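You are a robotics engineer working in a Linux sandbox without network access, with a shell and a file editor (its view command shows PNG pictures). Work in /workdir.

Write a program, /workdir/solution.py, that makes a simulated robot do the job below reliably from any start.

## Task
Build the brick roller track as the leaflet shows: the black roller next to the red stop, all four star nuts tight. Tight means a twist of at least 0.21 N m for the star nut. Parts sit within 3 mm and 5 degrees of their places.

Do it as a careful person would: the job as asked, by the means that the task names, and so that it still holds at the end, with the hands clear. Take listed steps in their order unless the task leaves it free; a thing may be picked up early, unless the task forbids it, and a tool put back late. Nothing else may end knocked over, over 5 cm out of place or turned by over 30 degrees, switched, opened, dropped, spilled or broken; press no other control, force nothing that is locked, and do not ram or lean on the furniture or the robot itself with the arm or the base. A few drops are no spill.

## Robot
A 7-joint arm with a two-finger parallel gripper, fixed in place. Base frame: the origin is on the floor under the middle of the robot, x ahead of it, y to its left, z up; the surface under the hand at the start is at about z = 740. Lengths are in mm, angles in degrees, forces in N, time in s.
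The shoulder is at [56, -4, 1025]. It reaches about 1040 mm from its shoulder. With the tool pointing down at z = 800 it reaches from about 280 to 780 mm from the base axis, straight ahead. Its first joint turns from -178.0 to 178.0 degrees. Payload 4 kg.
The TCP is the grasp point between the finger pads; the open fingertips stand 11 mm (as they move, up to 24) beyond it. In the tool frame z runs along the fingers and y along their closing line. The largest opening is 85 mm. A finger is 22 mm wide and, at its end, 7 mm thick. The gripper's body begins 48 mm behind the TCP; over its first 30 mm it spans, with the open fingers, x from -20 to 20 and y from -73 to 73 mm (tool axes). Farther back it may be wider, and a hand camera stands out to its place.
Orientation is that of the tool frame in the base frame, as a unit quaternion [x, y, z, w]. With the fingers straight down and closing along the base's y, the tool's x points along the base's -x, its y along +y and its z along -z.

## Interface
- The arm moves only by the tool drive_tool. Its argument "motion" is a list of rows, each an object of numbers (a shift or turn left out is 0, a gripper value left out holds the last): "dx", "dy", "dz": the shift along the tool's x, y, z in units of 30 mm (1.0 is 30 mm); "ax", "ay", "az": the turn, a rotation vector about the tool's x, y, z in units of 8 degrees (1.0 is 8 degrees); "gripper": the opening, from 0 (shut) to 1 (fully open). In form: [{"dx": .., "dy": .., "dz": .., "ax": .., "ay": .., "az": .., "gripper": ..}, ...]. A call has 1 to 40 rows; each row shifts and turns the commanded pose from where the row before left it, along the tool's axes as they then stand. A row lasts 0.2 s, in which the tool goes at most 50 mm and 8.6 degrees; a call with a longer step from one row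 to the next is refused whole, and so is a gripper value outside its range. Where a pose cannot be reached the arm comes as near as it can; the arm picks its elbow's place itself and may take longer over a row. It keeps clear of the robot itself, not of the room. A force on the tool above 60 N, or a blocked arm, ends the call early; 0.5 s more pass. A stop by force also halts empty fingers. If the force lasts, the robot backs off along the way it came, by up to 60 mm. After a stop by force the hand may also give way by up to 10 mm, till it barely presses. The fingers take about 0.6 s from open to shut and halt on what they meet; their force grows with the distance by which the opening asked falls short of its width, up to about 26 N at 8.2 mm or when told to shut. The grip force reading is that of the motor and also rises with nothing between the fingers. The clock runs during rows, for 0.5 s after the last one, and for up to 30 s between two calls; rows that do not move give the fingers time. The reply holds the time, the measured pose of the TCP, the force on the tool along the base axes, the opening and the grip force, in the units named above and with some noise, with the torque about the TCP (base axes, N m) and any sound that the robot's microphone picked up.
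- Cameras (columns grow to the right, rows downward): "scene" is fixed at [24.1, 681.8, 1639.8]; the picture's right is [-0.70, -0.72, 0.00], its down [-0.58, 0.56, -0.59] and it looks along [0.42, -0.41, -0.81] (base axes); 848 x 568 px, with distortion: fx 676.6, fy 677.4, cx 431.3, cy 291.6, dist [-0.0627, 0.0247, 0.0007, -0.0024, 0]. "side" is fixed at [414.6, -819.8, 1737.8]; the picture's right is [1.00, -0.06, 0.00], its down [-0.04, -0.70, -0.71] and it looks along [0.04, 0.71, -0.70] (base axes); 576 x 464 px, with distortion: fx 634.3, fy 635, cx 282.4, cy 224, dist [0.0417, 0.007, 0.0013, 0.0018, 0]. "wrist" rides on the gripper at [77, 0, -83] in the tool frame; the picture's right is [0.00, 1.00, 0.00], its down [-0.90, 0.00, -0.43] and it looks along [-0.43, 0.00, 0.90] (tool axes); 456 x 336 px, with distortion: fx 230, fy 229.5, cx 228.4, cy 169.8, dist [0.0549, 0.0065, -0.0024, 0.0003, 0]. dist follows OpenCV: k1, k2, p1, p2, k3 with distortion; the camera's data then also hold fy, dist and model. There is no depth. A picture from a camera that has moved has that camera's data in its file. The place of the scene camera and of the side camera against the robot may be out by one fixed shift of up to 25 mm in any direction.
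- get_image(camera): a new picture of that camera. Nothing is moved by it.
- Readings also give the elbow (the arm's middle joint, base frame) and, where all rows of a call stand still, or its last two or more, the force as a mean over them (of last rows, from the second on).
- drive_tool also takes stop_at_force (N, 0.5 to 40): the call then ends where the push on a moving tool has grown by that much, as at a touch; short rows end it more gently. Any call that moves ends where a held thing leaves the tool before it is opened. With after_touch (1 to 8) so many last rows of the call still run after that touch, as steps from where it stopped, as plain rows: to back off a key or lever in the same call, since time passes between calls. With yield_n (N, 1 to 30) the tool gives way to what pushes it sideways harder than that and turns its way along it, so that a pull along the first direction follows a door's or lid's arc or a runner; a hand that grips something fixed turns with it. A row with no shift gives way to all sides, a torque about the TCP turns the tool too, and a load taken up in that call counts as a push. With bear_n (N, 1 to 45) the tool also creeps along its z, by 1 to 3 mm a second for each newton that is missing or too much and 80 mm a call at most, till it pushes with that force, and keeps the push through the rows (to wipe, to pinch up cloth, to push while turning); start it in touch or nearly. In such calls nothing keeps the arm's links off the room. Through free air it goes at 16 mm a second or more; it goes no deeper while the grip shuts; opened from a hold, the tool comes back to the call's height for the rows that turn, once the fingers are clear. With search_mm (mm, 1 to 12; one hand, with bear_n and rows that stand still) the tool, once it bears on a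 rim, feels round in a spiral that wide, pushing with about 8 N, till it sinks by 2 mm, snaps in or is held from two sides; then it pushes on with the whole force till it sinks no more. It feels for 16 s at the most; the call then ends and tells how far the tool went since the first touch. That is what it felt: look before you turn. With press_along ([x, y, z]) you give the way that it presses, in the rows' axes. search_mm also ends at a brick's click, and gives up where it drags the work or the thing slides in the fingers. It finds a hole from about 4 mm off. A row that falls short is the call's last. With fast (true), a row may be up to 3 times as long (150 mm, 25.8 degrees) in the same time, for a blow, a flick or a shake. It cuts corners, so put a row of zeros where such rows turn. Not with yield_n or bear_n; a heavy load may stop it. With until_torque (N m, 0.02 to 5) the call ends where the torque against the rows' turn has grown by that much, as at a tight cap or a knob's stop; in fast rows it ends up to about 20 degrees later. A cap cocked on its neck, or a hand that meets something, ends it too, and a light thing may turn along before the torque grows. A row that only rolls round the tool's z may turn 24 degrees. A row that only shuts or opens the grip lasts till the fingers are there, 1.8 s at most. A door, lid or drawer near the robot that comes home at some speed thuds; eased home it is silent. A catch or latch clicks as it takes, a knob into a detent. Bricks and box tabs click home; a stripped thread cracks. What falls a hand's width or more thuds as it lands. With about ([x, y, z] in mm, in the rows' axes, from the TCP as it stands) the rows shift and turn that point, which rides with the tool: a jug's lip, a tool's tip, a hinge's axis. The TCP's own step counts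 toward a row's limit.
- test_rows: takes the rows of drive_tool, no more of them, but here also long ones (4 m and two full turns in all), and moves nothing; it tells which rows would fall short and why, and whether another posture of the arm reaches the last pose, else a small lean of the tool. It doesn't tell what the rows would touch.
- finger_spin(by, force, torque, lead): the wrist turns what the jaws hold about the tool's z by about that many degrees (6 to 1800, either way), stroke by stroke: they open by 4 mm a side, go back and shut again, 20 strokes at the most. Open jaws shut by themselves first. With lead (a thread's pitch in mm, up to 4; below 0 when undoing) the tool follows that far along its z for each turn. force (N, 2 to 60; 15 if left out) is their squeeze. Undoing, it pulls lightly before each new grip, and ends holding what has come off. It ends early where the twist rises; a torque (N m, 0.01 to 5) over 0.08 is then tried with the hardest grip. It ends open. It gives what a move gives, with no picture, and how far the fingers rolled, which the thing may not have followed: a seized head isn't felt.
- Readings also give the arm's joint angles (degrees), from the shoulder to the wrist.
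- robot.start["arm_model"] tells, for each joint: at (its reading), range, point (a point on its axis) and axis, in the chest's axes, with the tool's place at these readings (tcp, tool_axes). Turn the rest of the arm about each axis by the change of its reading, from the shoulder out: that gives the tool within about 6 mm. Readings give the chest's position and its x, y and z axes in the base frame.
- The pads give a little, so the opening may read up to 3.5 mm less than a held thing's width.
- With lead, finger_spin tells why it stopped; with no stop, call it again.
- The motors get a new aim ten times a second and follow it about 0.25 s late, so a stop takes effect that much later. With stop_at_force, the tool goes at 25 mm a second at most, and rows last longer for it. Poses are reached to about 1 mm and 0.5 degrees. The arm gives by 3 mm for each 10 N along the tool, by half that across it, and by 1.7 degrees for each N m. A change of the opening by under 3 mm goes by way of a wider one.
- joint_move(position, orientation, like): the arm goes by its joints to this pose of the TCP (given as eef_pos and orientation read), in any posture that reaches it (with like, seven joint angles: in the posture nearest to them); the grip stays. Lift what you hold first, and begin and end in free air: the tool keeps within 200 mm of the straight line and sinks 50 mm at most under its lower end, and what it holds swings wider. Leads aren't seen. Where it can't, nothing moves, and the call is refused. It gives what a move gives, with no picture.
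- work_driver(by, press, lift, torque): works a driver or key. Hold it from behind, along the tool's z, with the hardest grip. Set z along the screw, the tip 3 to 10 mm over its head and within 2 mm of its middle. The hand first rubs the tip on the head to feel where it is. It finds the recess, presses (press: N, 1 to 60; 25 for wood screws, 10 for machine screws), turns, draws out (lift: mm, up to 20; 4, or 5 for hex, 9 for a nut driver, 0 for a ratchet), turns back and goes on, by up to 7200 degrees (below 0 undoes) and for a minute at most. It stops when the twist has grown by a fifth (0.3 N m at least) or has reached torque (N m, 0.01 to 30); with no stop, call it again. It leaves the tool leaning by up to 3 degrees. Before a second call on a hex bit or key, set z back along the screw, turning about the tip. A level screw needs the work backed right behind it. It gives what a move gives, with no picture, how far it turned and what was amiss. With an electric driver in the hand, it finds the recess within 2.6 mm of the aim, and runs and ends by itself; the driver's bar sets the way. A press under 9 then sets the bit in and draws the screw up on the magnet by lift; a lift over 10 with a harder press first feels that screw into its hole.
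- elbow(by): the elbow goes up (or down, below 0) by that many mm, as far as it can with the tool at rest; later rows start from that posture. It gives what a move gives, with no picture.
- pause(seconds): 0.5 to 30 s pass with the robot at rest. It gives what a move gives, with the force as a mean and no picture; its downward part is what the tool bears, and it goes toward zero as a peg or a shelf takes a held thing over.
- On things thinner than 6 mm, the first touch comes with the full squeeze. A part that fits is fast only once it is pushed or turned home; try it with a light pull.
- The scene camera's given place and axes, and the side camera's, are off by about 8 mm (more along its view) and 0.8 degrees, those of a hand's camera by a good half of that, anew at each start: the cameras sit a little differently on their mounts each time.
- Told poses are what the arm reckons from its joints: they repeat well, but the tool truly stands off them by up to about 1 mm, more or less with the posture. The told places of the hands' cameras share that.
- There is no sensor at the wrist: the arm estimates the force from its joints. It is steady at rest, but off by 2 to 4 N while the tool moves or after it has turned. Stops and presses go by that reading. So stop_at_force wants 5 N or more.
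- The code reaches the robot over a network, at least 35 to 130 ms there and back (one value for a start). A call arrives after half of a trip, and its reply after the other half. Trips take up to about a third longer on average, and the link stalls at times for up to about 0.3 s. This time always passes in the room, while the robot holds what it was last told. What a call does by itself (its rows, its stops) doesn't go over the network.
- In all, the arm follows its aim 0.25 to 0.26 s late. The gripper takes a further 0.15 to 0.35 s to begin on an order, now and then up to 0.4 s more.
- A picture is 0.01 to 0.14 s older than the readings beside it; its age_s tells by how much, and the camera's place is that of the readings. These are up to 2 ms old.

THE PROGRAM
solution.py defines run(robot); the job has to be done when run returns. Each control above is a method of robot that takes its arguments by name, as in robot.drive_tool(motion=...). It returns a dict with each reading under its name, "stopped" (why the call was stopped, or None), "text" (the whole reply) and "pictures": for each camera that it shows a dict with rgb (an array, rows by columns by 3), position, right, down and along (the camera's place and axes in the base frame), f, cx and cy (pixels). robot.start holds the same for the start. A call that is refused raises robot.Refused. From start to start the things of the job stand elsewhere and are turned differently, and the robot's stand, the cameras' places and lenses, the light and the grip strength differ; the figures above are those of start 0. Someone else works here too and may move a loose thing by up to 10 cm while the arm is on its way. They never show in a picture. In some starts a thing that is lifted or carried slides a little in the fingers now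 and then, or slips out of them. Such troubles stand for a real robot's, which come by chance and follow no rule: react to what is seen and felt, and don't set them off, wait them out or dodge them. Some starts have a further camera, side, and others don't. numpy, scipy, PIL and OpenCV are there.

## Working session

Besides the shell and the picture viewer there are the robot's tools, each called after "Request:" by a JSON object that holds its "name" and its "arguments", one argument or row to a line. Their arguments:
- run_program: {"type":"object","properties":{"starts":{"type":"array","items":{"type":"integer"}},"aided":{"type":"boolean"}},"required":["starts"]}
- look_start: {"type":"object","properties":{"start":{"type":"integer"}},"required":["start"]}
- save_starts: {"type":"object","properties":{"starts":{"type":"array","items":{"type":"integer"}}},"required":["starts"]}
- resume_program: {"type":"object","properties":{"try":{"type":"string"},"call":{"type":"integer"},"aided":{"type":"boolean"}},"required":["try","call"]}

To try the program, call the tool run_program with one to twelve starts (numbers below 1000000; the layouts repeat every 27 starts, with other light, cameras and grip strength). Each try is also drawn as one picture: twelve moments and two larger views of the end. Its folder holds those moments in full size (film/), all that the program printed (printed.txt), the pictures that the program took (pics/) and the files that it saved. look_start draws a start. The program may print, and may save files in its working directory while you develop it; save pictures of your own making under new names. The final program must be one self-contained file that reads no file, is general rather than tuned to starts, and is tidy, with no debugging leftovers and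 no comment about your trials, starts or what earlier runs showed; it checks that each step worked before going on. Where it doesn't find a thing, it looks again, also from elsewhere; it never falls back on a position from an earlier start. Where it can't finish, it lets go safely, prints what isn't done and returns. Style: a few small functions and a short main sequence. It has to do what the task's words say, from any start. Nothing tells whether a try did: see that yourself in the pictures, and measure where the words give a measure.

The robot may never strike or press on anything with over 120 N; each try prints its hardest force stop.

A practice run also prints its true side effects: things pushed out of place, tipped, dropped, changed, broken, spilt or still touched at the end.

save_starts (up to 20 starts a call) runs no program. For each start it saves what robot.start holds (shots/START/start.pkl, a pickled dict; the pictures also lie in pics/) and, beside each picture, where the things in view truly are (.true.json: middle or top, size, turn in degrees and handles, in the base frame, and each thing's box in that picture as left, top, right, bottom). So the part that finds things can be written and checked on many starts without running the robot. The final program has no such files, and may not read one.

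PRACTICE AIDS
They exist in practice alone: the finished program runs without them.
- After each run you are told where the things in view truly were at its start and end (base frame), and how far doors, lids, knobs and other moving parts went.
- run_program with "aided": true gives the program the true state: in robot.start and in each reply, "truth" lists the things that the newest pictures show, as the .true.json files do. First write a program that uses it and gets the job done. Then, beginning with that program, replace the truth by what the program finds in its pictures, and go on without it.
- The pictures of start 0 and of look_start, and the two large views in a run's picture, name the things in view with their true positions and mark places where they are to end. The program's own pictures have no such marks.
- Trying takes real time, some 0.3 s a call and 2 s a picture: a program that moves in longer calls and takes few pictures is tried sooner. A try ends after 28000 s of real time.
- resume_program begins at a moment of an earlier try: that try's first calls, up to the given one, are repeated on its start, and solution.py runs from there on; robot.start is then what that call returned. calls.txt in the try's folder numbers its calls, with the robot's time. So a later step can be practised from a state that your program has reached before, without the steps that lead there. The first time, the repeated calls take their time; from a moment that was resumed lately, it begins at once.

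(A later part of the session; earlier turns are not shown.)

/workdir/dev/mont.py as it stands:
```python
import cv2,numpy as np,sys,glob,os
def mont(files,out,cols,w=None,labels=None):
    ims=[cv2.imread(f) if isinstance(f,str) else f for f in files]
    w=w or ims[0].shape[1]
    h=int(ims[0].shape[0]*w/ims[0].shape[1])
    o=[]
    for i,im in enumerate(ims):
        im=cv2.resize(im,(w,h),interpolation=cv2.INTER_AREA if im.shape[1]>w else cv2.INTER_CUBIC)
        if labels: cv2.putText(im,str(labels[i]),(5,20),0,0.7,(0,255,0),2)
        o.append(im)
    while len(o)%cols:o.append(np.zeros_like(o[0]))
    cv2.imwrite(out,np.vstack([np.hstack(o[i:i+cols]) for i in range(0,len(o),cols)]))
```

View /workdir/dev/a.png

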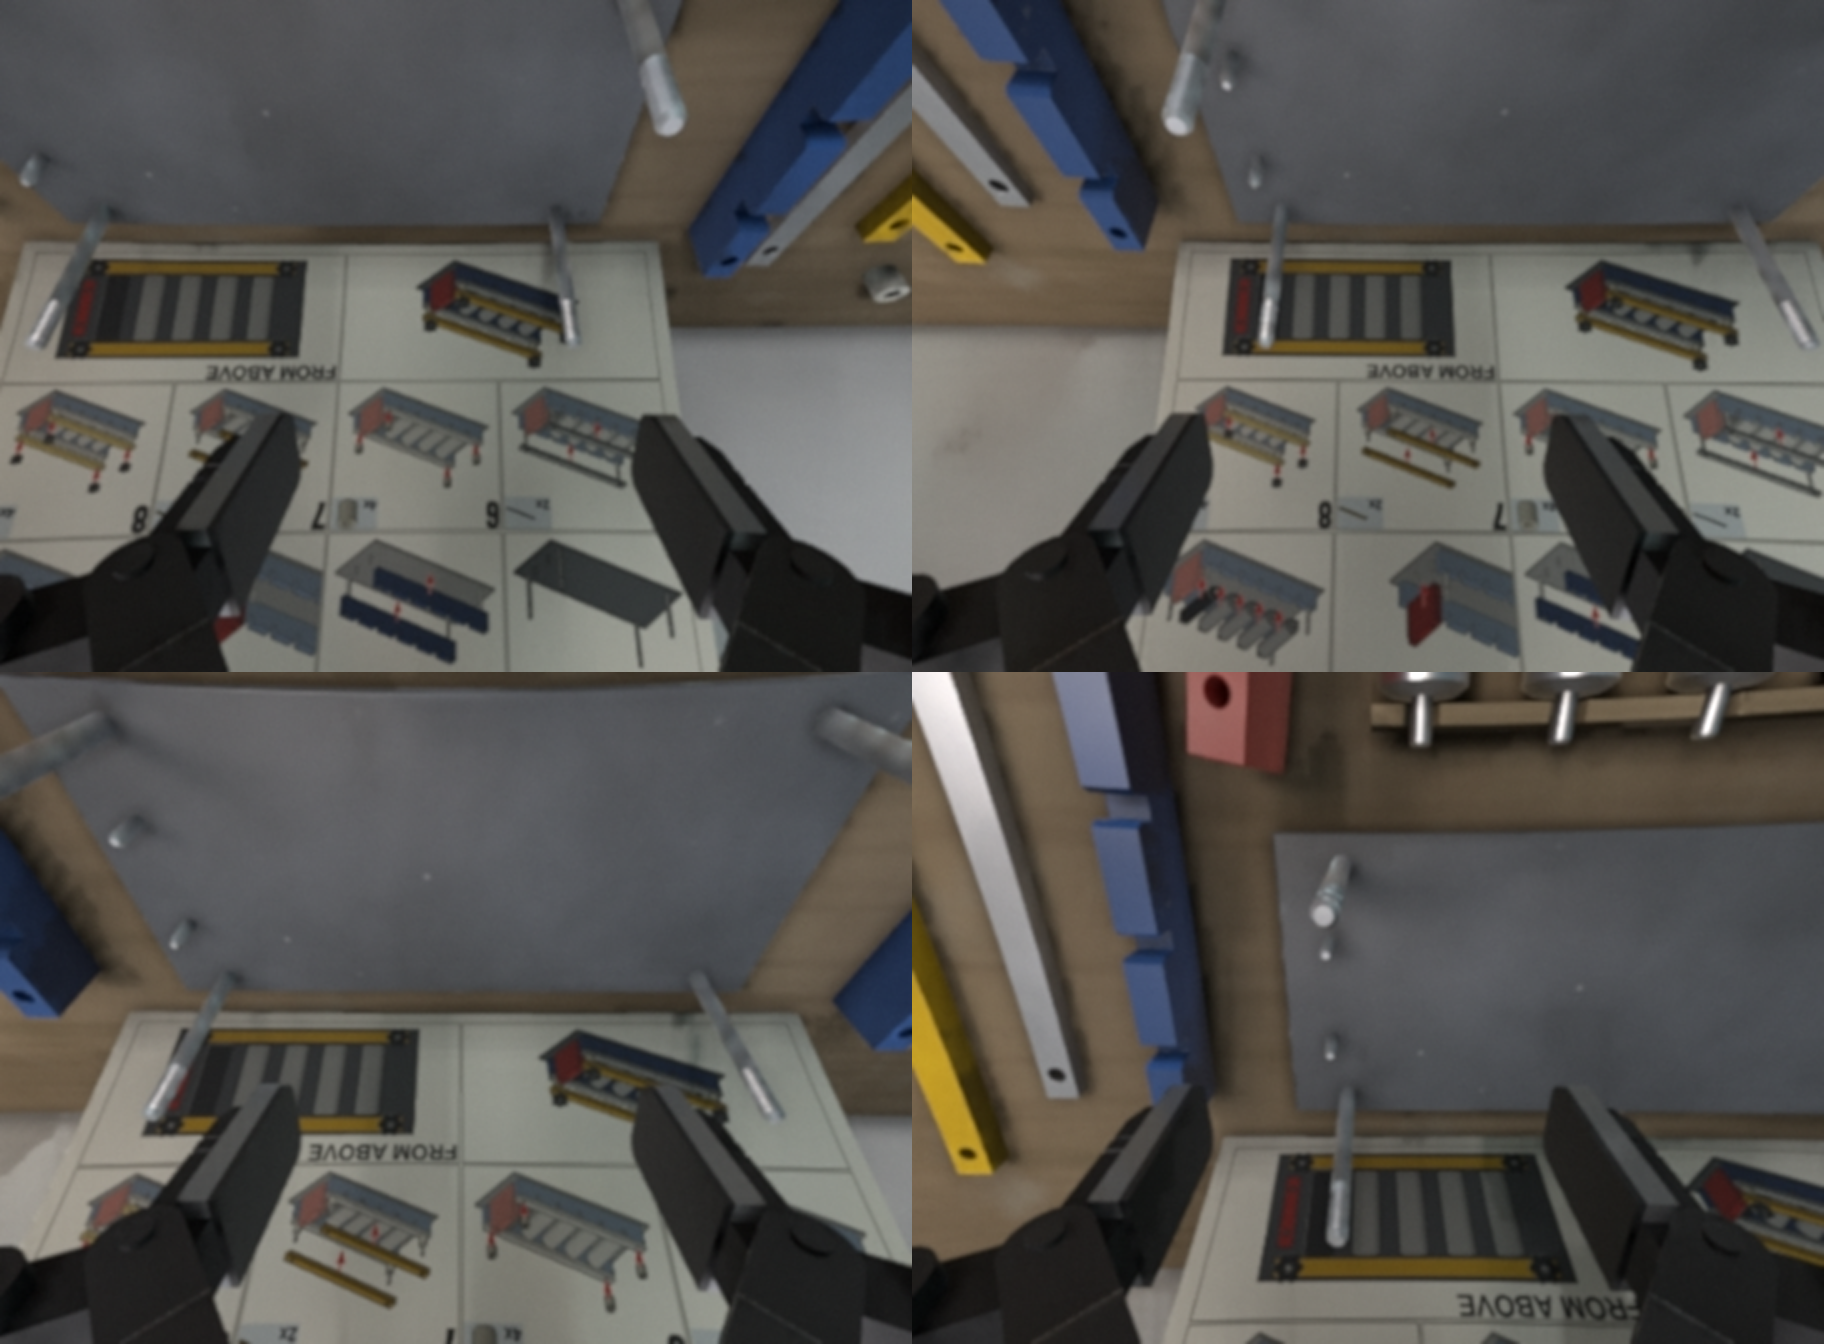

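View /workdir/dev/b.png

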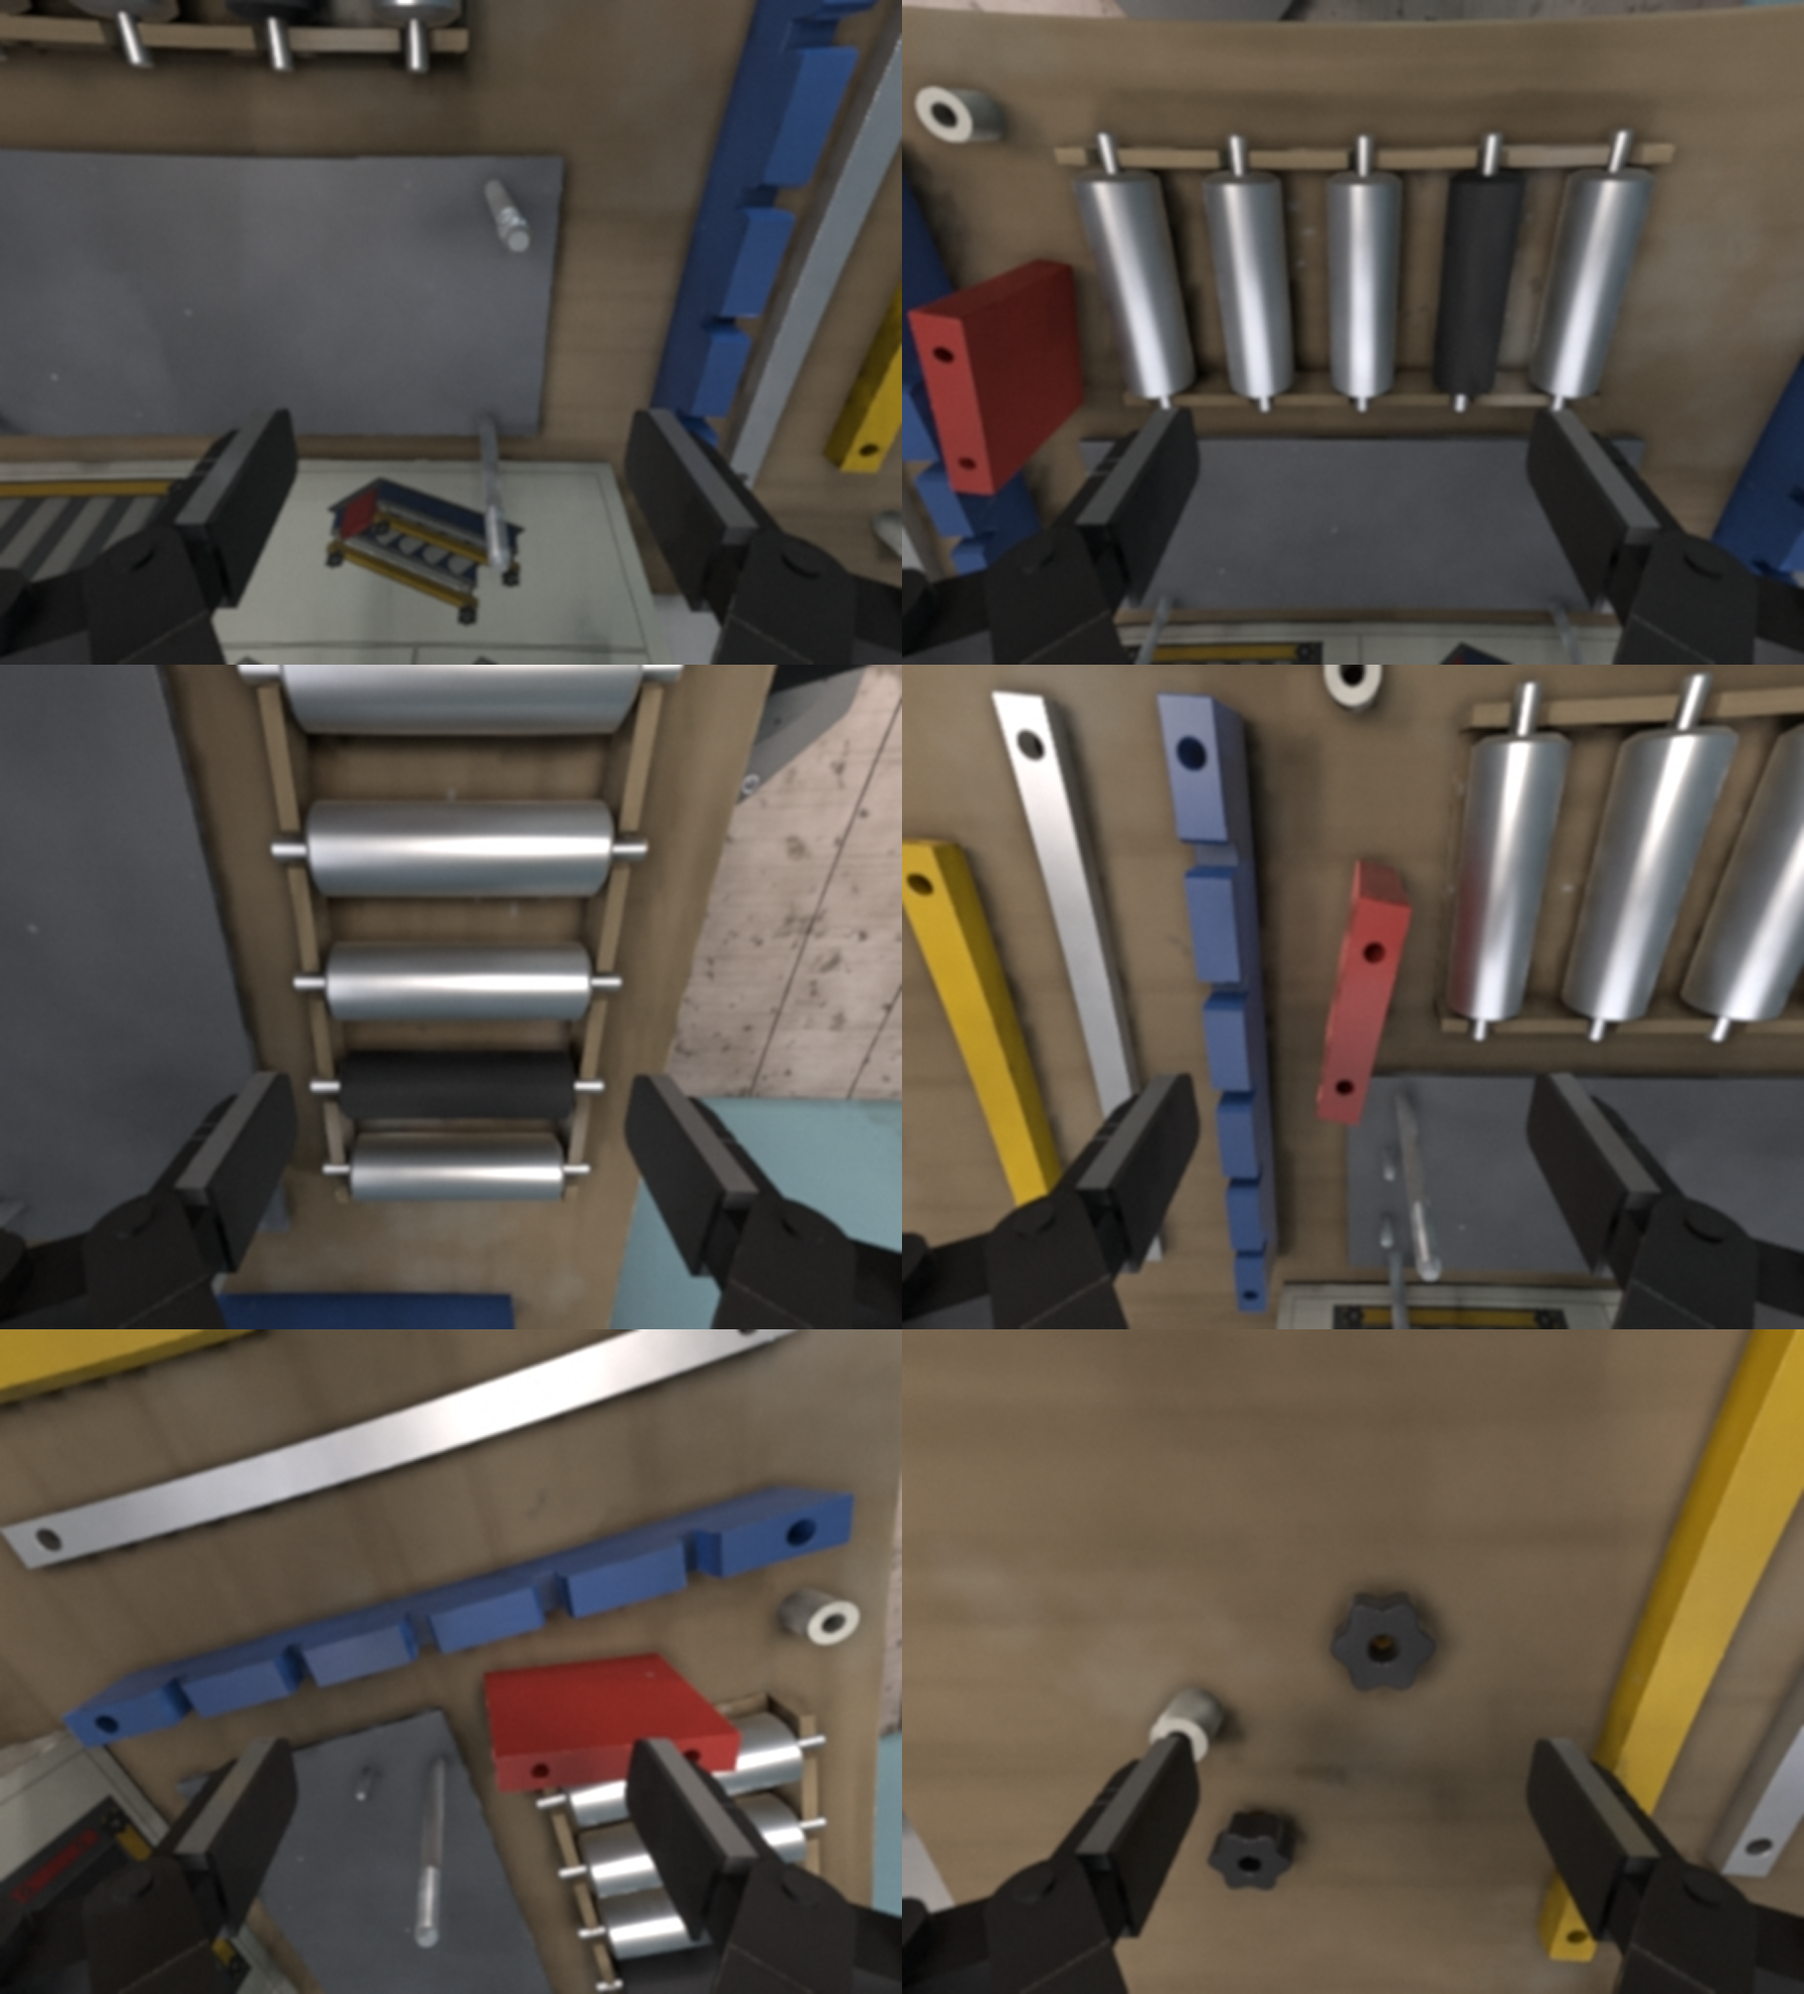

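View /workdir/runs/004_start0/film.png

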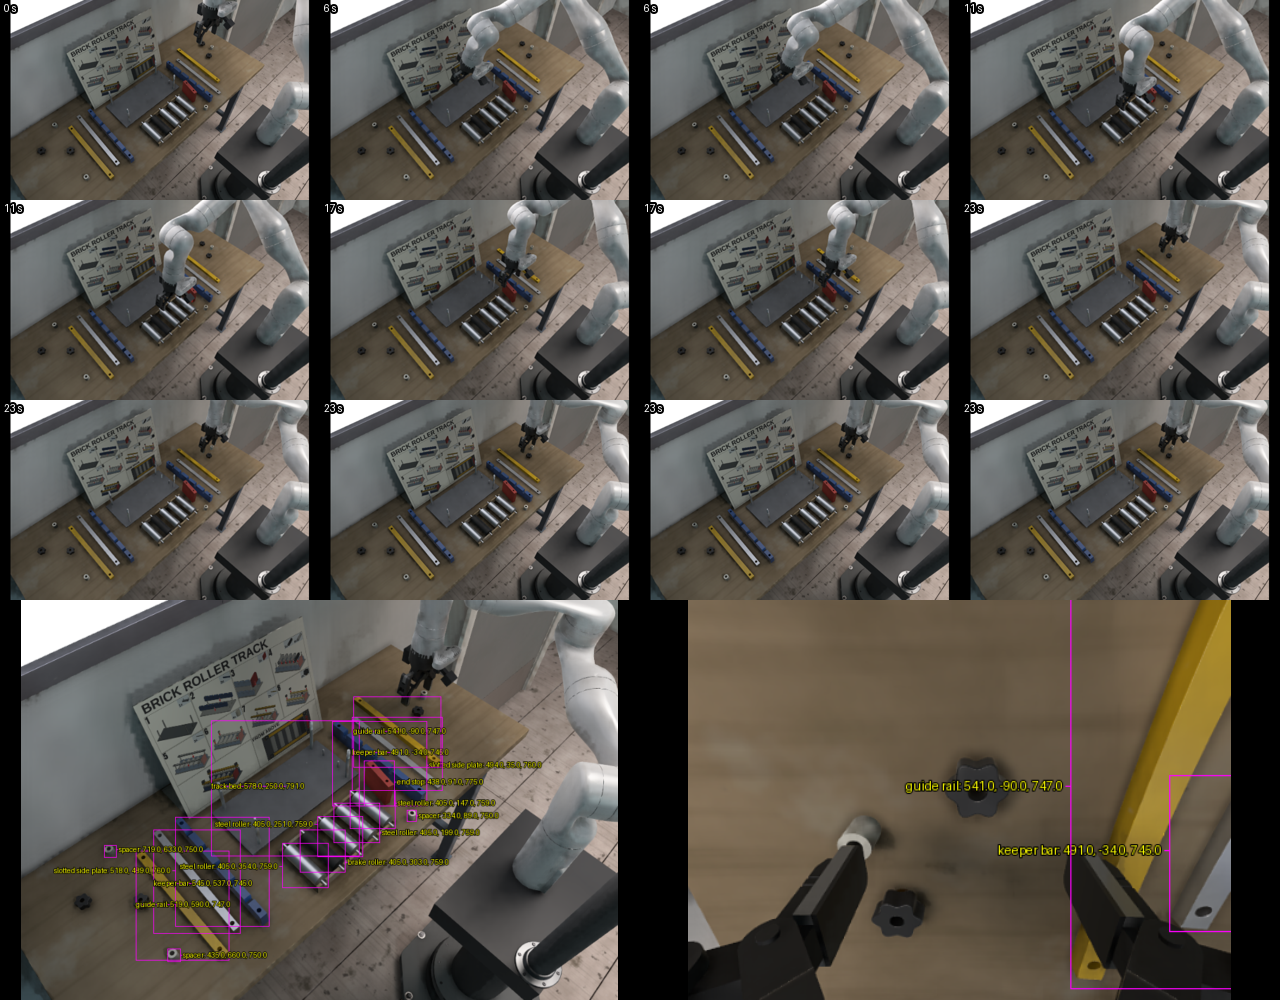

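```bash
cd /workdir; python3 -c "
import pickle,json,numpy as np
for i in range(40):
    s=pickle.load(open(f'shots/{i}/start.pkl','rb'))
    m=s['arm_model'];P=np.array(m['point'])
    th=json.load(open(f'shots/{i}/pics/000_scene.true.json'))['things']
    bed=np.array([t for t in th if t['name']=='track bed'][0]['centre'][:2])
    sh=P[0][:2]
    print(i,P[0],P[1],np.linalg.norm(np.diff(P,axis=0),axis=1).round(1),'stud',np.linalg.norm(bed+[57,135]-sh).round(),'far',sorted([(round(np.linalg.norm(t['centre'][:2]-sh)),t['name'][:6]) for t in th])[-3:], s['pictures']['wrist']['dist'][:2],s['pictures']['wrist']['cx'])
"
```

```text
0 [  60.     0.  -128.4] [56.  -3.6  0. ] [128.5 210.5 210.5 208.5 105.9 167.4] stud 692.0 far [(748, 'guide '), (759, 'spacer'), (914, 'spacer')] [0.0549 0.0065] 228.4
1 [  60.     0.  -128.4] [57.5 -4.8  0. ] [128.5 210.5 210.5 208.5 105.9 167.4] stud 774.0 far [(722, 'keeper'), (784, 'guide '), (871, 'spacer')] [0.0549 0.0065] 228.4
2 [  60.     0.  -128.4] [56.2 -3.8  0. ] [128.5 210.5 210.4 208.5 105.9 167.4] stud 709.0 far [(678, 'keeper'), (703, 'guide '), (887, 'spacer')] [0.0549 0.0065] 228.4
3 [  60.     0.  -128.4] [63.4 -4.2  0. ] [128.5 210.5 210.5 208.5 105.9 167.4] stud 739.0 far [(783, 'keeper'), (836, 'guide '), (899, 'spacer')] [0.0549 0.0065] 228.4
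4 [  60.     0.  -128.4] [59.9 -5.4  0. ] [128.5 210.5 210.5 208.4 106.  167.5] stud 678.0 far [(662, 'spacer'), (744, 'guide '), (796, 'spacer')] [0.0549 0.0065] 228.4
5 [  60.     0.  -128.4] [64.6 -2.8  0. ] [128.5 210.4 210.6 208.6 105.9 167.5] stud 736.0 far [(710, 'keeper'), (756, 'guide '), (837, 'spacer')] [0.0549 0.0065] 228.4
6 [  60.     0.  -128.4] [60.7 -5.3  0. ] [128.5 210.5 210.5 208.4 106.  167.4] stud 745.0 far [(725, 'keeper'), (754, 'guide '), (857, 'spacer')] [0.0549 0.0065] 228.4
7 [  60.     0.  -128.4] [59.9 -5.4  0. ] [128.5 210.5 210.4 208.5 105.9 167.4] stud 739.0 far [(711, 'keeper'), (767, 'guide '), (920, 'spacer')] [0.0549 0.0065] 228.4
8 [  60.     0.  -128.4] [56.7 -4.2  0. ] [128.5 210.6 210.4 208.5 106.  167.4] stud 648.0 far [(684, 'guide '), (689, 'spacer'), (815, 'keeper')] [0.0549 0.0065] 228.4
9 [  60.     0.  -128.4] [59.9 -5.4  0. ] [128.5 210.5 210.5 208.5 105.9 167.5] stud 644.0 far [(661, 'guide '), (752, 'spacer'), (805, 'spacer')] [0.0549 0.0065] 228.4
10 [  60.     0.  -128.4] [56.  -3.6  0. ] [128.5 210.4 210.5 208.5 106.  167.5] stud 708.0 far [(733, 'keeper'), (786, 'spacer'), (862, 'guide ')] [0.0549 0.0065] 228.4
11 [  60.     0.  -128.4] [61.  -5.3  0. ] [128.5 210.5 210.5 208.5 106.  167.5] stud 720.0 far [(785, 'guide '), (804, 'keeper'), (868, 'spacer')] [0.0549 0.0065] 228.4
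12 [  60.     0.  -128.4] [63.2 -4.3  0. ] [128.5 210.5 210.5 208.6 105.9 167.5] stud 784.0 far [(729, 'spacer'), (732, 'keeper'), (855, 'guide ')] [0.0549 0.0065] 228.4
13 [  60.     0.  -128.4] [57.6 -4.8  0. ] [128.5 210.5 210.4 208.6 105.9 167.5] stud 754.0 far [(743, 'keeper'), (761, 'guide '), (983, 'spacer')] [0.0549 0.0065] 228.4
14 [  60.     0.  -128.4] [64.5  2.9  0. ] [128.5 210.4 210.5 208.5 105.9 167.5] stud 677.0 far [(731, 'guide '), (934, 'spacer'), (951, 'spacer')] [0.0549 0.0065] 228.4
15 [  60.     0.  -128.4] [57.8 -4.9  0. ] [128.5 210.5 210.5 208.5 105.9 167.5] stud 754.0 far [(816, 'guide '), (885, 'spacer'), (935, 'keeper')] [0.0549 0.0065] 228.4
16 [  60.     0.  -128.4] [56.9 -4.4  0. ] [128.5 210.5 210.5 208.5 105.9 167.5] stud 649.0 far [(674, 'guide '), (863, 'spacer'), (890, 'spacer')] [0.0549 0.0065] 228.4
17 [  60.     0.  -128.4] [56.6  4.2  0. ] [128.5 210.5 210.5 208.5 105.9 167.5] stud 737.0 far [(715, 'keeper'), (754, 'guide '), (851, 'spacer')] [0.0549 0.0065] 228.4
18 [  60.     0.  -128.4] [59.4 -5.3  0. ] [128.5 210.5 210.5 208.6 105.9 167.5] stud 734.0 far [(754, 'guide '), (851, 'spacer'), (975, 'spacer')] [0.0549 0.0065] 228.4
19 [  60.     0.  -128.4] [56.  -3.6  0. ] [128.5 210.5 210.5 208.5 105.9 167.5] stud 746.0 far [(772, 'guide '), (814, 'spacer'), (818, 'spacer')] [0.0549 0.0065] 228.4
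20 [  60.     0.  -128.4] [57.2 -4.6  0. ] [128.5 210.5 210.4 208.6 105.9 167.5] stud 743.0 far [(716, 'keeper'), (754, 'guide '), (850, 'spacer')] [0.0549 0.0065] 228.4
21 [  60.     0.  -128.4] [57.8 -4.9  0. ] [128.5 210.5 210.5 208.5 105.9 167.4] stud 659.0 far [(703, 'spacer'), (711, 'guide '), (744, 'spacer')] [0.0549 0.0065] 228.4
22 [  60.     0.  -128.4] [61.8 -5.1  0. ] [128.5 210.4 210.5 208.6 106.  167.5] stud 734.0 far [(683, 'slotte'), (733, 'keeper'), (748, 'guide ')] [0.0549 0.0065] 228.4
23 [  60.     0.  -128.4] [60.1 -5.4  0. ] [128.5 210.5 210.4 208.5 106.  167.5] stud 697.0 far [(678, 'keeper'), (728, 'guide '), (730, 'spacer')] [0.0549 0.0065] 228.4
24 [  60.     0.  -128.4] [63.1 -4.4  0. ] [128.5 210.5 210.4 208.5 105.9 167.5] stud 654.0 far [(698, 'spacer'), (732, 'guide '), (811, 'spacer')] [0.0549 0.0065] 228.4
25 [  60.     0.  -128.4] [63.7 -3.9  0. ] [128.5 210.5 210.4 208.5 105.9 167.5] stud 692.0 far [(737, 'spacer'), (794, 'guide '), (919, 'spacer')] [0.0549 0.0065] 228.4
26 [  60.     0.  -128.4] [57.6 -4.8  0. ] [128.5 210.4 210.5 208.5 106.  167.5] stud 799.0 far [(788, 'guide '), (813, 'slotte'), (969, 'spacer')] [0.0549 0.0065] 228.4
27 [  60.     0.  -128.4] [64.4 -3.1  0. ] [128.5 210.5 210.4 208.6 105.9 167.4] stud 692.0 far [(748, 'guide '), (759, 'spacer'), (914, 'spacer')] [0.0549 0.0065] 228.4
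28 [  60.     0.  -128.4] [60.8 -5.3  0. ] [128.5 210.5 210.4 208.5 105.9 167.4] stud 774.0 far [(722, 'keeper'), (784, 'guide '), (871, 'spacer')] [0.0549 0.0065] 228.4
29 [  60.     0.  -128.4] [56.2 -3.8  0. ] [128.5 210.5 210.5 208.6 106.  167.4] stud 709.0 far [(678, 'keeper'), (703, 'guide '), (887, 'spacer')] [0.0549 0.0065] 228.4
30 [  60.     0.  -128.4] [60.5 -5.4  0. ] [128.5 210.5 210.5 208.6 105.8 167.5] stud 739.0 far [(783, 'keeper'), (836, 'guide '), (899, 'spacer')] [0.0549 0.0065] 228.4
31 [  60.     0.  -128.4] [61.  -5.3  0. ] [128.5 210.5 210.5 208.5 106.  167.4] stud 678.0 far [(662, 'spacer'), (744, 'guide '), (796, 'spacer')] [0.0549 0.0065] 228.4
32 [  60.     0.  -128.4] [55.1  2.2  0. ] [128.5 210.5 210.5 208.5 105.9 167.4] stud 737.0 far [(710, 'keeper'), (756, 'guide '), (837, 'spacer')] [0.0549 0.0065] 228.4
33 [  60.     0.  -128.4] [62.2 -4.9  0. ] [128.5 210.5 210.6 208.5 105.9 167.5] stud 745.0 far [(725, 'keeper'), (754, 'guide '), (857, 'spacer')] [0.0549 0.0065] 228.4
34 [  60.     0.  -128.4] [63.1 -4.4  0. ] [128.5 210.4 210.6 208.5 105.9 167.4] stud 739.0 far [(711, 'keeper'), (767, 'guide '), (920, 'spacer')] [0.0549 0.0065] 228.4
35 [  60.     0.  -128.4] [58. -5.  0.] [128.5 210.4 210.6 208.5 105.9 167.4] stud 648.0 far [(684, 'guide '), (689, 'spacer'), (815, 'keeper')] [0.0549 0.0065] 228.4
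36 [  60.     0.  -128.4] [56.8 -4.3  0. ] [128.5 210.5 210.5 208.6 105.9 167.5] stud 644.0 far [(661, 'guide '), (752, 'spacer'), (805, 'spacer')] [0.0549 0.0065] 228.4
37 [  60.     0.  -128.4] [57.8 -4.9  0. ] [128.5 210.5 210.4 208.6 105.9 167.5] stud 708.0 far [(733, 'keeper'), (786, 'spacer'), (862, 'guide ')] [0.0549 0.0065] 228.4
38 [  60.     0.  -128.4] [63.4 -4.1  0. ] [128.5 210.5 210.5 208.5 105.9 167.4] stud 720.0 far [(785, 'guide '), (804, 'keeper'), (868, 'spacer')] [0.0549 0.0065] 228.4
39 [  60.     0.  -128.4] [64.3 -3.3  0. ] [128.5 210.4 210.5 208.5 105.9 167.5] stud 784.0 far [(729, 'spacer'), (732, 'keeper'), (856, 'guide ')] [0.0549 0.0065] 228.4
```

```bash
cd /workdir; cat > dev/lib0.py <<'E'
import numpy as np, pickle, os, sys, time
from scipy.spatial.transform import Rotation as Rot
np.set_printoptions(precision=2,suppress=True,linewidth=200)
def down(yaw=0, pitch=0):
    return Rot.from_euler('z',yaw,degrees=True)*Rot.from_euler('y',pitch,degrees=True)*Rot.from_quat([0,1,0,0])
class A:
    def __init__(s,robot):
        s.robot=robot; s.r=robot.start; s.sync(); s.log=[]; s.g=1
    def sync(s):
        s.p=np.array(s.r['eef_pos']); s.R=Rot.from_quat(s.r['orientation'])
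    def show(s,tag=''):
        r=s.r
        print(tag,'t',r['time'],'cmd',s.p,'err',np.array(r['eef_pos'])-s.p,(Rot.from_quat(r['orientation'])*s.R.inv()).as_rotvec(degrees=True),'F',r['wrist_force'],'T',r['ft_torque'],'w',r['width'],r['grasp_force'],r['joint angles'],r['stopped'])
    def go(s,p=None,R=None,g=None,step=45,hold=0,tag='go',**kw):
        p=s.p if p is None else np.array(p,float); R=s.R if R is None else R
        p0,R0=s.p,s.R; rv=(R0.inv()*R).as_rotvec(degrees=True)
        n=int(max(1,np.ceil(np.linalg.norm(p-p0)/step),np.ceil(np.linalg.norm(rv)/8)))
        rows=[]
        for i in range(n):
            Ri=R0*Rot.from_rotvec(rv*i/n,degrees=True)
            d=Ri.inv().apply((p-p0)/n)/30; a=rv/n/8
            rows.append(dict(dx=d[0],dy=d[1],dz=d[2],ax=a[0],ay=a[1],az=a[2]))
        if g is not None: rows[0]['gripper']=g/85
        rows+=[{'dx':0}]*hold
        s.r=s.robot.drive_tool(motion=rows,**kw); s.p,s.R=p,R
        s.show(tag)
        return s.r
    def pic(s,c='wrist',tag=''):
        r=s.robot.get_image(camera=c); P=r['pictures'][c]
        s.log.append(dict(cam=c,tag=tag,pic=P,read={k:v for k,v in s.r.items() if k not in('pictures','truth')}))
        return P
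    def save(s): pickle.dump(s.log,open('log.pkl','wb'))
E
cat > solution.py <<'E'
import sys; sys.path.insert(0,'/workdir/dev')
from lib0 import *
def run(robot):
    a=A(robot)
    a.go([450,250,1000],down(0))
    for i in range(3): a.go(tag='still',hold=2)
    a.r=robot.pause(seconds=2); a.show('pause')
    for d in [0.3,0.3,0.3,0.3,0.3,0.3,-0.3,-0.3,-0.3,-0.3,-0.3,-0.3]:
        a.go(a.p+[0,d,0],tag='small')
    for d in [0.1]*5+[-0.1]*5:
        a.go(R=Rot.from_euler('z',d,degrees=True)*a.R,tag='yaw'); print(a.pic()['right'])
    a.go([200,500,1150],down(0)); a.pic('scene')
    a.go([200,500,1150],down(45)); a.pic('scene')
    a.go([200,500,1150],down(-45)); a.pic('scene')
    a.go([280,420,1150],down(-45)); a.pic('scene')
    a.go([280,420,1150],down(-135),g=20,hold=3); a.pic('scene')
    a.go([400,250,1000],down(0),g=0,hold=3)
    # push the bed at its near right stud
    a.go([545,115,900]); a.go([545,115,790]); 
    a.go([510,115,790],step=2,stop_at_force=25); print(a.r['text']); a.sync()
    a.pic()
    a.go(a.p+[15,0,0]); a.go(a.p+[0,0,150]); a.pic()
    a.save()
E
```

```text
(no output)
```

Request:
{"name": "run_program", "arguments": {
  "starts": [0]
}}

```text
start 0: the program ran to its end; ended at 59 s after 55 calls; force stops 0; side effects: none; picture: runs/005_start0/film.png
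truly, at the start (base frame, mm): track bed middle [578.0, 250.0, 791.0], turned -90.0 degrees; slotted side plate middle [518.0, 489.0, 760.0], turned -1.0 degrees; keeper bar middle [545.0, 537.0, 745.0], turned -2.0 degrees; guide rail middle [519.0, 590.0, 747.0], turned 0.0 degrees; slotted side plate middle [494.0, 35.0, 760.0], turned -2.0 degrees; keeper bar middle [491.0, -34.0, 745.0], turned -3.0 degrees; guide rail middle [541.0, -90.0, 747.0], turned -3.0 degrees; steel roller middle [405.0, 251.0, 759.0], turned -90.0 degrees; steel roller middle [405.0, 199.0, 759.0], turned -90.0 degrees; steel roller middle [405.0, 147.0, 759.0], turned -90.0 degrees; steel roller middle [405.0, 354.0, 759.0], turned -90.0 degrees; brake roller middle [405.0, 303.0, 759.0], turned -90.0 degrees; end stop middle [438.0, 91.0, 775.0], turned -101.0 degrees; spacer middle [719.0, 633.0, 750.0], turned -98.0 degrees; spacer middle [334.0, 89.0, 750.0], turned 170.0 degrees; spacer middle [435.0, 660.0, 750.0], turned 53.0 degrees
truly, at the end (base frame, mm): track bed middle [568.0, 248.0, 791.0], turned -94.0 degrees; slotted side plate middle [518.0, 489.0, 760.0], turned -1.0 degrees; keeper bar middle [545.0, 537.0, 745.0], turned -2.0 degrees; guide rail middle [519.0, 590.0, 747.0], turned 0.0 degrees; slotted side plate middle [494.0, 35.0, 760.0], turned -2.0 degrees; keeper bar middle [491.0, -34.0, 745.0], turned -3.0 degrees; guide rail middle [541.0, -90.0, 747.0], turned -3.0 degrees; steel roller middle [405.0, 251.0, 759.0], turned -90.0 degrees; steel roller middle [405.0, 199.0, 759.0], turned -90.0 degrees; steel roller middle [405.0, 147.0, 759.0], turned -90.0 degrees; steel roller middle [405.0, 354.0, 759.0], turned -90.0 degrees; brake roller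 middle [405.0, 303.0, 759.0], turned -90.0 degrees; end stop middle [438.0, 91.0, 775.0], turned -101.0 degrees; spacer middle [719.0, 633.0, 750.0], turned -98.0 degrees; spacer middle [334.0, 89.0, 750.0], turned 170.0 degrees; spacer middle [435.0, 660.0, 750.0], turned 53.0 degrees
3] [ 0.  0. -0.] F [0.4, -2.1, -2.2] T [0.57, 0.07, 0.29] w 85.2 0.0 [-7.7, 47.7, -82.7, 84.3, 47.2, 88.5, 106.9] None
[ 0.  1. -0.]
go t 32.3 cmd [ 200.  500. 1150.] err [ 0.8 -0.1 -0.2] [ 0.   -0.11  0.  ] F [-0.1, -2.3, 0.0] T [0.5, -0.19, 0.02] w 85.2 0.0 [51.5, 42.1, -70.0, 44.9, 42.6, 111.3, 83.1] None
go t 34.9 cmd [ 200.  500. 1150.] err [-0.2  0.6  0.6] [ 0.11  0.04 -0.08] F [0.3, -4.7, 0.2] T [0.75, -0.04, 0.19] w 85.2 0.1 [51.1, 43.6, -74.8, 44.6, 46.1, 112.7, 126.4] None
go t 38.0 cmd [ 200.  500. 1150.] err [-0.3  0.5  0.4] [ 0.11 -0.04 -0.03] F [2.2, -2.1, -1.5] T [0.42, 0.18, -0.04] w 85.2 0.0 [54.3, 37.9, -55.0, 45.1, 31.9, 107.7, 43.1] None
go t 39.3 cmd [ 280.  420. 1150.] err [-0.5  0.1  0.1] [ 0.26  0.02 -0.03] F [0.6, -2.2, 0.7] T [0.31, -0.03, 0.06] w 85.2 0.2 [34.0, 32.1, -60.0, 57.5, 28.2, 103.1, 52.4] None
go t 42.9 cmd [ 280.  420. 1150.] err [-0.6  0.3  0. ] [-0.11 -0.04  0.03] F [0.1, -1.4, 1.0] T [0.49, -0.2, -0.08] w 20.4 0.1 [42.0, 27.2, -39.2, 57.5, 17.1, 100.5, -29.8] None
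go t 47.6 cmd [ 400.  250. 1000.] err [0.  0.2 0.2] [0.23 0.   0.  ] F [-0.1, -1.1, 0.4] T [0.06, -0.17, 0.02] w 0.0 21.5 [-8.1, 36.8, -74.6, 92.1, 36.0, 79.0, 109.2] None
go t 50.0 cmd [545. 115. 900.] err [-1.3  0.5  0.4] [0.23 0.   0.  ] F [0.6, -1.1, -0.8] T [0.4, -0.07, 0.04] w 0.0 21.2 [-21.2, 51.2, -66.7, 87.3, 48.1, 73.6, 128.4] None
go t 51.9 cmd [545. 115. 790.] err [-0.2 -0.1  1.1] [0.23 0.   0.  ] F [0.6, -0.7, 0.0] T [0.09, -0.07, 0.04] w 0.0 20.6 [-19.2, 60.0, -60.1, 93.4, 57.6, 62.4, 122.0] None
go t 56.1 cmd [510. 115. 790.] err [5.4 1.5 0.9] [ 0.11  0.23 -0.34] F [10.3, 3.4, 1.6] T [0.08, 0.4, -0.16] w 0.0 16.3 [-19.8, 57.9, -60.1, 99.1, 57.7, 59.9, 118.1] None
time: 56.1
eef_pos: [515.4, 116.5, 790.9]
orientation: [0.003, 1.0, 0.001, -0.002]
wrist_force: [10.3, 3.4, 1.6]
ft_torque: [0.08, 0.4, -0.16]
width: 0.0
grasp_force: 16.3
joint angles: [-19.8, 57.9, -60.1, 99.1, 57.7, 59.9, 118.1]
elbow: [390.1, -128.1, 1252.9]
joints allow a turn about the tool's z of: [360.0, -70.0]
chest position: [0.3, 0.1, 1024.7]
chest axes: [[1.0, 0.0, -0.0002], [0.0, 1.0, -0.0001], [0.0002, 0.0001, 1.0]]
go t 56.9 cmd [530.4 116.5 790.9] err [-4.8 -1.3 -0.5] [ 0.11 -0.23  0.34] F [-0.7, 0.7, -0.4] T [0.0, -0.14, -0.11] w 0.0 21.7 [-19.7, 58.5, -59.9, 97.3, 57.7, 60.5, 119.7] None
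go t 58.5 cmd [530.4 116.5 940.9] err [-5.5 -0.6 -0.1] [ 0.11 -0.34  0.34] F [-0.4, -1.0, 0.2] T [0.35, 0.12, -0.06] w 0.0 21.0 [-23.2, 47.3, -70.5, 87.7, 45.2, 77.2, 128.5] None
```

```bash
cd /workdir; head -45 runs/005_start0/printed.txt | cut -c1-170; python3 -c "
import sys,glob,pickle;sys.path.insert(0,'dev')
from mont import *
L=pickle.load(open('runs/005_start0/log.pkl','rb'))
print([l['pic']['right'] .tolist() for l in L[:10]])
f=sorted(glob.glob('runs/005_start0/pics/*scene.png'));print(f)
mont(f[1:7],'dev/a.png',2,848)"
```

```text
go t 2.5 cmd [ 450.  250. 1000.] err [ 0.7 -0.5 -0.1] [ 0.   -0.11  0.  ] F [0.6, -1.1, 1.7] T [0.31, 0.02, -0.02] w 85.2 0.0 [-7.7, 47.2, -81.9, 84.1, 46.6, 88.0, 107.5]
still t 4.5 cmd [ 450.  250. 1000.] err [-0.2  0.3 -0.1] [0. 0. 0.] F [-0.4, -1.0, 2.7] T [0.38, -0.05, -0.02] w 85.2 0.1 [-7.6, 47.2, -81.9, 84.2, 46.6, 88.0, 107.4] Non
still t 5.6 cmd [ 450.  250. 1000.] err [-0.2  0.2  0. ] [ 0.   -0.11  0.  ] F [0.0, -1.2, 2.1] T [0.41, 0.01, -0.07] w 85.2 0.0 [-7.6, 47.1, -81.9, 84.2, 46.6, 88.0, 107
still t 6.8 cmd [ 450.  250. 1000.] err [-0.2  0.2  0. ] [ 0.   -0.11  0.  ] F [-0.2, -1.3, 1.8] T [0.43, -0.04, -0.08] w 85.2 0.1 [-7.6, 47.1, -81.9, 84.2, 46.6, 88.0, 1
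pause t 9.4 cmd [ 450.  250. 1000.] err [-0.2  0.2  0. ] [ 0.   -0.11  0.  ] F [0.1, -1.5, 1.5] T [0.45, 0.01, -0.15] w 85.2 0.0 [-7.6, 47.1, -81.9, 84.2, 46.6, 88.0, 107
small t 10.2 cmd [ 450.   250.3 1000. ] err [-0.2 -0.1  0. ] [ 0.   -0.11  0.  ] F [-0.4, -1.5, 2.0] T [0.43, -0.06, -0.15] w 85.2 0.0 [-7.6, 47.1, -81.9, 84.2, 46.6, 88.
small t 11.0 cmd [ 450.   250.6 1000. ] err [-0.2 -0.4  0. ] [ 0.   -0.11  0.  ] F [-0.1, -1.6, 1.6] T [0.42, -0.03, -0.13] w 85.2 0.1 [-7.6, 47.1, -81.9, 84.2, 46.6, 88.
small t 11.7 cmd [ 450.   250.9 1000. ] err [-0.2 -0.7  0. ] [ 0.   -0.11  0.  ] F [-0.1, -1.6, 1.9] T [0.42, -0.04, -0.13] w 85.2 0.1 [-7.6, 47.1, -81.9, 84.2, 46.6, 88.
small t 12.5 cmd [ 450.   251.2 1000. ] err [ 0.1 -0.   0. ] [0. 0. 0.] F [0.9, -2.1, 1.0] T [0.34, 0.1, -0.08] w 85.2 0.2 [-7.4, 47.2, -81.8, 84.1, 46.6, 88.0, 107.4] No
small t 13.3 cmd [ 450.   251.5 1000. ] err [ 0.1 -0.6  0.1] [ 0.   -0.11  0.  ] F [0.5, -1.8, 1.3] T [0.33, 0.04, -0.04] w 85.2 0.1 [-7.5, 47.1, -81.8, 84.1, 46.6, 88.0,
small t 14.8 cmd [ 450.   251.8 1000. ] err [ 0.7 -1.   0. ] [ 0.   -0.11  0.  ] F [0.1, -2.5, 0.1] T [0.53, -0.01, -0.02] w 85.2 0.1 [-7.5, 47.2, -81.7, 84.0, 46.6, 88.1
small t 16.4 cmd [ 450.   251.5 1000. ] err [-0.3 -0.2 -0.3] [0. 0. 0.] F [-1.2, -2.3, 0.2] T [0.5, -0.15, 0.11] w 85.2 0.1 [-7.4, 47.1, -81.7, 84.2, 46.6, 88.0, 107.3] N
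small t 17.2 cmd [ 450.   251.2 1000. ] err [-0.2 -0.  -0.1] [ 0.   -0.11  0.  ] F [-1.2, -2.3, 0.1] T [0.49, -0.08, 0.12] w 85.2 0.1 [-7.5, 47.1, -81.7, 84.2, 46.6, 88.0
small t 17.9 cmd [ 450.   250.9 1000. ] err [-0.2  0.3 -0.2] [ 0.   -0.11  0.  ] F [-1.2, -2.1, 0.0] T [0.49, -0.09, 0.1] w 85.2 0.0 [-7.5, 47.1, -81.7, 84.2, 46.6, 88.0,
small t 18.7 cmd [ 450.   250.6 1000. ] err [ 0.4 -0.1 -0.1] [ 0.   -0.11  0.  ] F [-1.0, -2.8, -0.1] T [0.58, -0.09, 0.09] w 85.2 0.1 [-7.6, 47.1, -81.7, 84.1, 46.6, 88.
small t 19.5 cmd [ 450.   250.3 1000. ] err [ 0.3  0.3 -0.2] [0. 0. 0.] F [-0.7, -2.8, -0.4] T [0.57, -0.04, 0.11] w 85.2 0.0 [-7.6, 47.1, -81.7, 84.1, 46.6, 88.0, 107.5]
small t 20.4 cmd [ 450.  250. 1000.] err [ 0.3  0.6 -0.2] [ 0.   -0.11  0.  ] F [-1.0, -2.7, -0.3] T [0.58, -0.08, 0.11] w 85.2 0.0 [-7.6, 47.1, -81.7, 84.1, 46.6, 88.0, 
yaw t 21.2 cmd [ 450.  250. 1000.] err [ 0.3  0.6 -0.2] [ 0.   -0.11 -0.1 ] F [-1.0, -2.6, -0.5] T [0.54, -0.13, 0.12] w 85.2 0.1 [-7.6, 47.1, -81.7, 84.1, 46.6, 88.0, 10
[0. 1. 0.]
yaw t 22.1 cmd [ 450.  250. 1000.] err [ 0.3  0.6 -0.2] [ 0.   -0.11 -0.2 ] F [-1.1, -2.9, -0.4] T [0.59, -0.13, 0.1] w 85.2 0.1 [-7.6, 47.1, -81.7, 84.1, 46.6, 88.0, 107
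[0. 1. 0.]
yaw t 22.9 cmd [ 450.  250. 1000.] err [ 0.3  0.6 -0.2] [ 0.   -0.11 -0.3 ] F [-0.8, -3.1, -0.3] T [0.6, -0.08, 0.09] w 85.2 0.1 [-7.6, 47.1, -81.7, 84.1, 46.6, 88.0, 107
[0. 1. 0.]
yaw t 23.8 cmd [ 450.  250. 1000.] err [-0.5 -0.4 -0.3] [ 0.   -0.11  0.06] F [0.3, -3.2, -0.6] T [0.7, 0.0, 0.14] w 85.2 0.0 [-7.8, 47.1, -81.9, 84.3, 46.6, 88.0, 107.9]
[-0.01  1.    0.  ]
yaw t 24.7 cmd [ 450.  250. 1000.] err [-0.5 -0.3 -0.3] [ 0.    0.   -0.04] F [0.1, -3.2, -0.9] T [0.68, -0.02, 0.15] w 85.2 0.0 [-7.7, 47.1, -81.9, 84.3, 46.6, 88.0, 107
[-0.01  1.    0.  ]
yaw t 25.6 cmd [ 450.  250. 1000.] err [-0.5 -0.3 -0.3] [0.   0.   0.06] F [0.3, -3.0, -0.8] T [0.61, 0.03, 0.15] w 85.2 0.0 [-7.7, 47.1, -81.9, 84.3, 46.6, 88.0, 107.9] 
[-0.01  1.    0.  ]
yaw t 26.4 cmd [ 450.  250. 1000.] err [-0.5 -0.3 -0.3] [ 0.   -0.11  0.16] F [0.4, -3.2, -0.9] T [0.63, 0.04, 0.15] w 85.2 0.1 [-7.7, 47.1, -81.9, 84.3, 46.6, 88.0, 107.
[-0.01  1.    0.  ]
yaw t 27.3 cmd [ 450.  250. 1000.] err [-0.4 -0.5 -0.1] [-0.11 -0.11 -0.2 ] F [0.3, -1.8, -1.6] T [0.47, 0.03, 0.17] w 85.2 0.1 [-7.8, 47.6, -82.7, 84.3, 47.3, 88.6, 106.
[ 0.  1. -0.]
yaw t 28.2 cmd [ 450.  250. 1000.] err [-0.5 -0.2 -0.3] [ 0.   0.  -0.1] F [0.3, -1.9, -1.7] T [0.52, 0.04, 0.28] w 85.2 0.1 [-7.7, 47.7, -82.7, 84.3, 47.2, 88.5, 106.9] 
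[ 0.  1. -0.]
yaw t 29.0 cmd [ 450.  250. 1000.] err [-0.5 -0.3 -0.3] [ 0.  0. -0.] F [0.4, -2.1, -2.2] T [0.57, 0.07, 0.29] w 85.2 0.0 [-7.7, 47.7, -82.7, 84.3, 47.2, 88.5, 106.9] Non
[ 0.  1. -0.]
go t 32.3 cmd [ 200.  500. 1150.] err [ 0.8 -0.1 -0.2] [ 0.   -0.11  0.  ] F [-0.1, -2.3, 0.0] T [0.5, -0.19, 0.02] w 85.2 0.0 [51.5, 42.1, -70.0, 44.9, 42.6, 111.3, 83.1
go t 34.9 cmd [ 200.  500. 1150.] err [-0.2  0.6  0.6] [ 0.11  0.04 -0.08] F [0.3, -4.7, 0.2] T [0.75, -0.04, 0.19] w 85.2 0.1 [51.1, 43.6, -74.8, 44.6, 46.1, 112.7, 126.
go t 38.0 cmd [ 200.  500. 1150.] err [-0.3  0.5  0.4] [ 0.11 -0.04 -0.03] F [2.2, -2.1, -1.5] T [0.42, 0.18, -0.04] w 85.2 0.0 [54.3, 37.9, -55.0, 45.1, 31.9, 107.7, 43.
go t 39.3 cmd [ 280.  420. 1150.] err [-0.5  0.1  0.1] [ 0.26  0.02 -0.03] F [0.6, -2.2, 0.7] T [0.31, -0.03, 0.06] w 85.2 0.2 [34.0, 32.1, -60.0, 57.5, 28.2, 103.1, 52.4
go t 42.9 cmd [ 280.  420. 1150.] err [-0.6  0.3  0. ] [-0.11 -0.04  0.03] F [0.1, -1.4, 1.0] T [0.49, -0.2, -0.08] w 20.4 0.1 [42.0, 27.2, -39.2, 57.5, 17.1, 100.5, -29.
go t 47.6 cmd [ 400.  250. 1000.] err [0.  0.2 0.2] [0.23 0.   0.  ] F [-0.1, -1.1, 0.4] T [0.06, -0.17, 0.02] w 0.0 21.5 [-8.1, 36.8, -74.6, 92.1, 36.0, 79.0, 109.2] Non
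go t 50.0 cmd [545. 115. 900.] err [-1.3  0.5  0.4] [0.23 0.   0.  ] F [0.6, -1.1, -0.8] T [0.4, -0.07, 0.04] w 0.0 21.2 [-21.2, 51.2, -66.7, 87.3, 48.1, 73.6, 128.4] Non
go t 51.9 cmd [545. 115. 790.] err [-0.2 -0.1  1.1] [0.23 0.   0.  ] F [0.6, -0.7, 0.0] T [0.09, -0.07, 0.04] w 0.0 20.6 [-19.2, 60.0, -60.1, 93.4, 57.6, 62.4, 122.0] Non
[[0.0015, 1.0, 0.0005], [0.0015, 1.0, 0.0005], [0.0015, 1.0, 0.0005], [-0.0076, 1.0, 0.0008], [-0.0074, 1.0, 0.0007], [-0.0074, 1.0, 0.0007], [-0.0074, 1.0, 0.0007], [0.0015, 1.0, -0.0008], [0.0013, 1.0, -0.0001], [0.0013, 1.0, -0.0002]]
['runs/005_start0/pics/000_scene.png', 'runs/005_start0/pics/044_scene.png', 'runs/005_start0/pics/046_scene.png', 'runs/005_start0/pics/048_scene.png', 'runs/005_start0/pics/050_scene.png', 'runs/005_start0/pics/052_scene.png']
```

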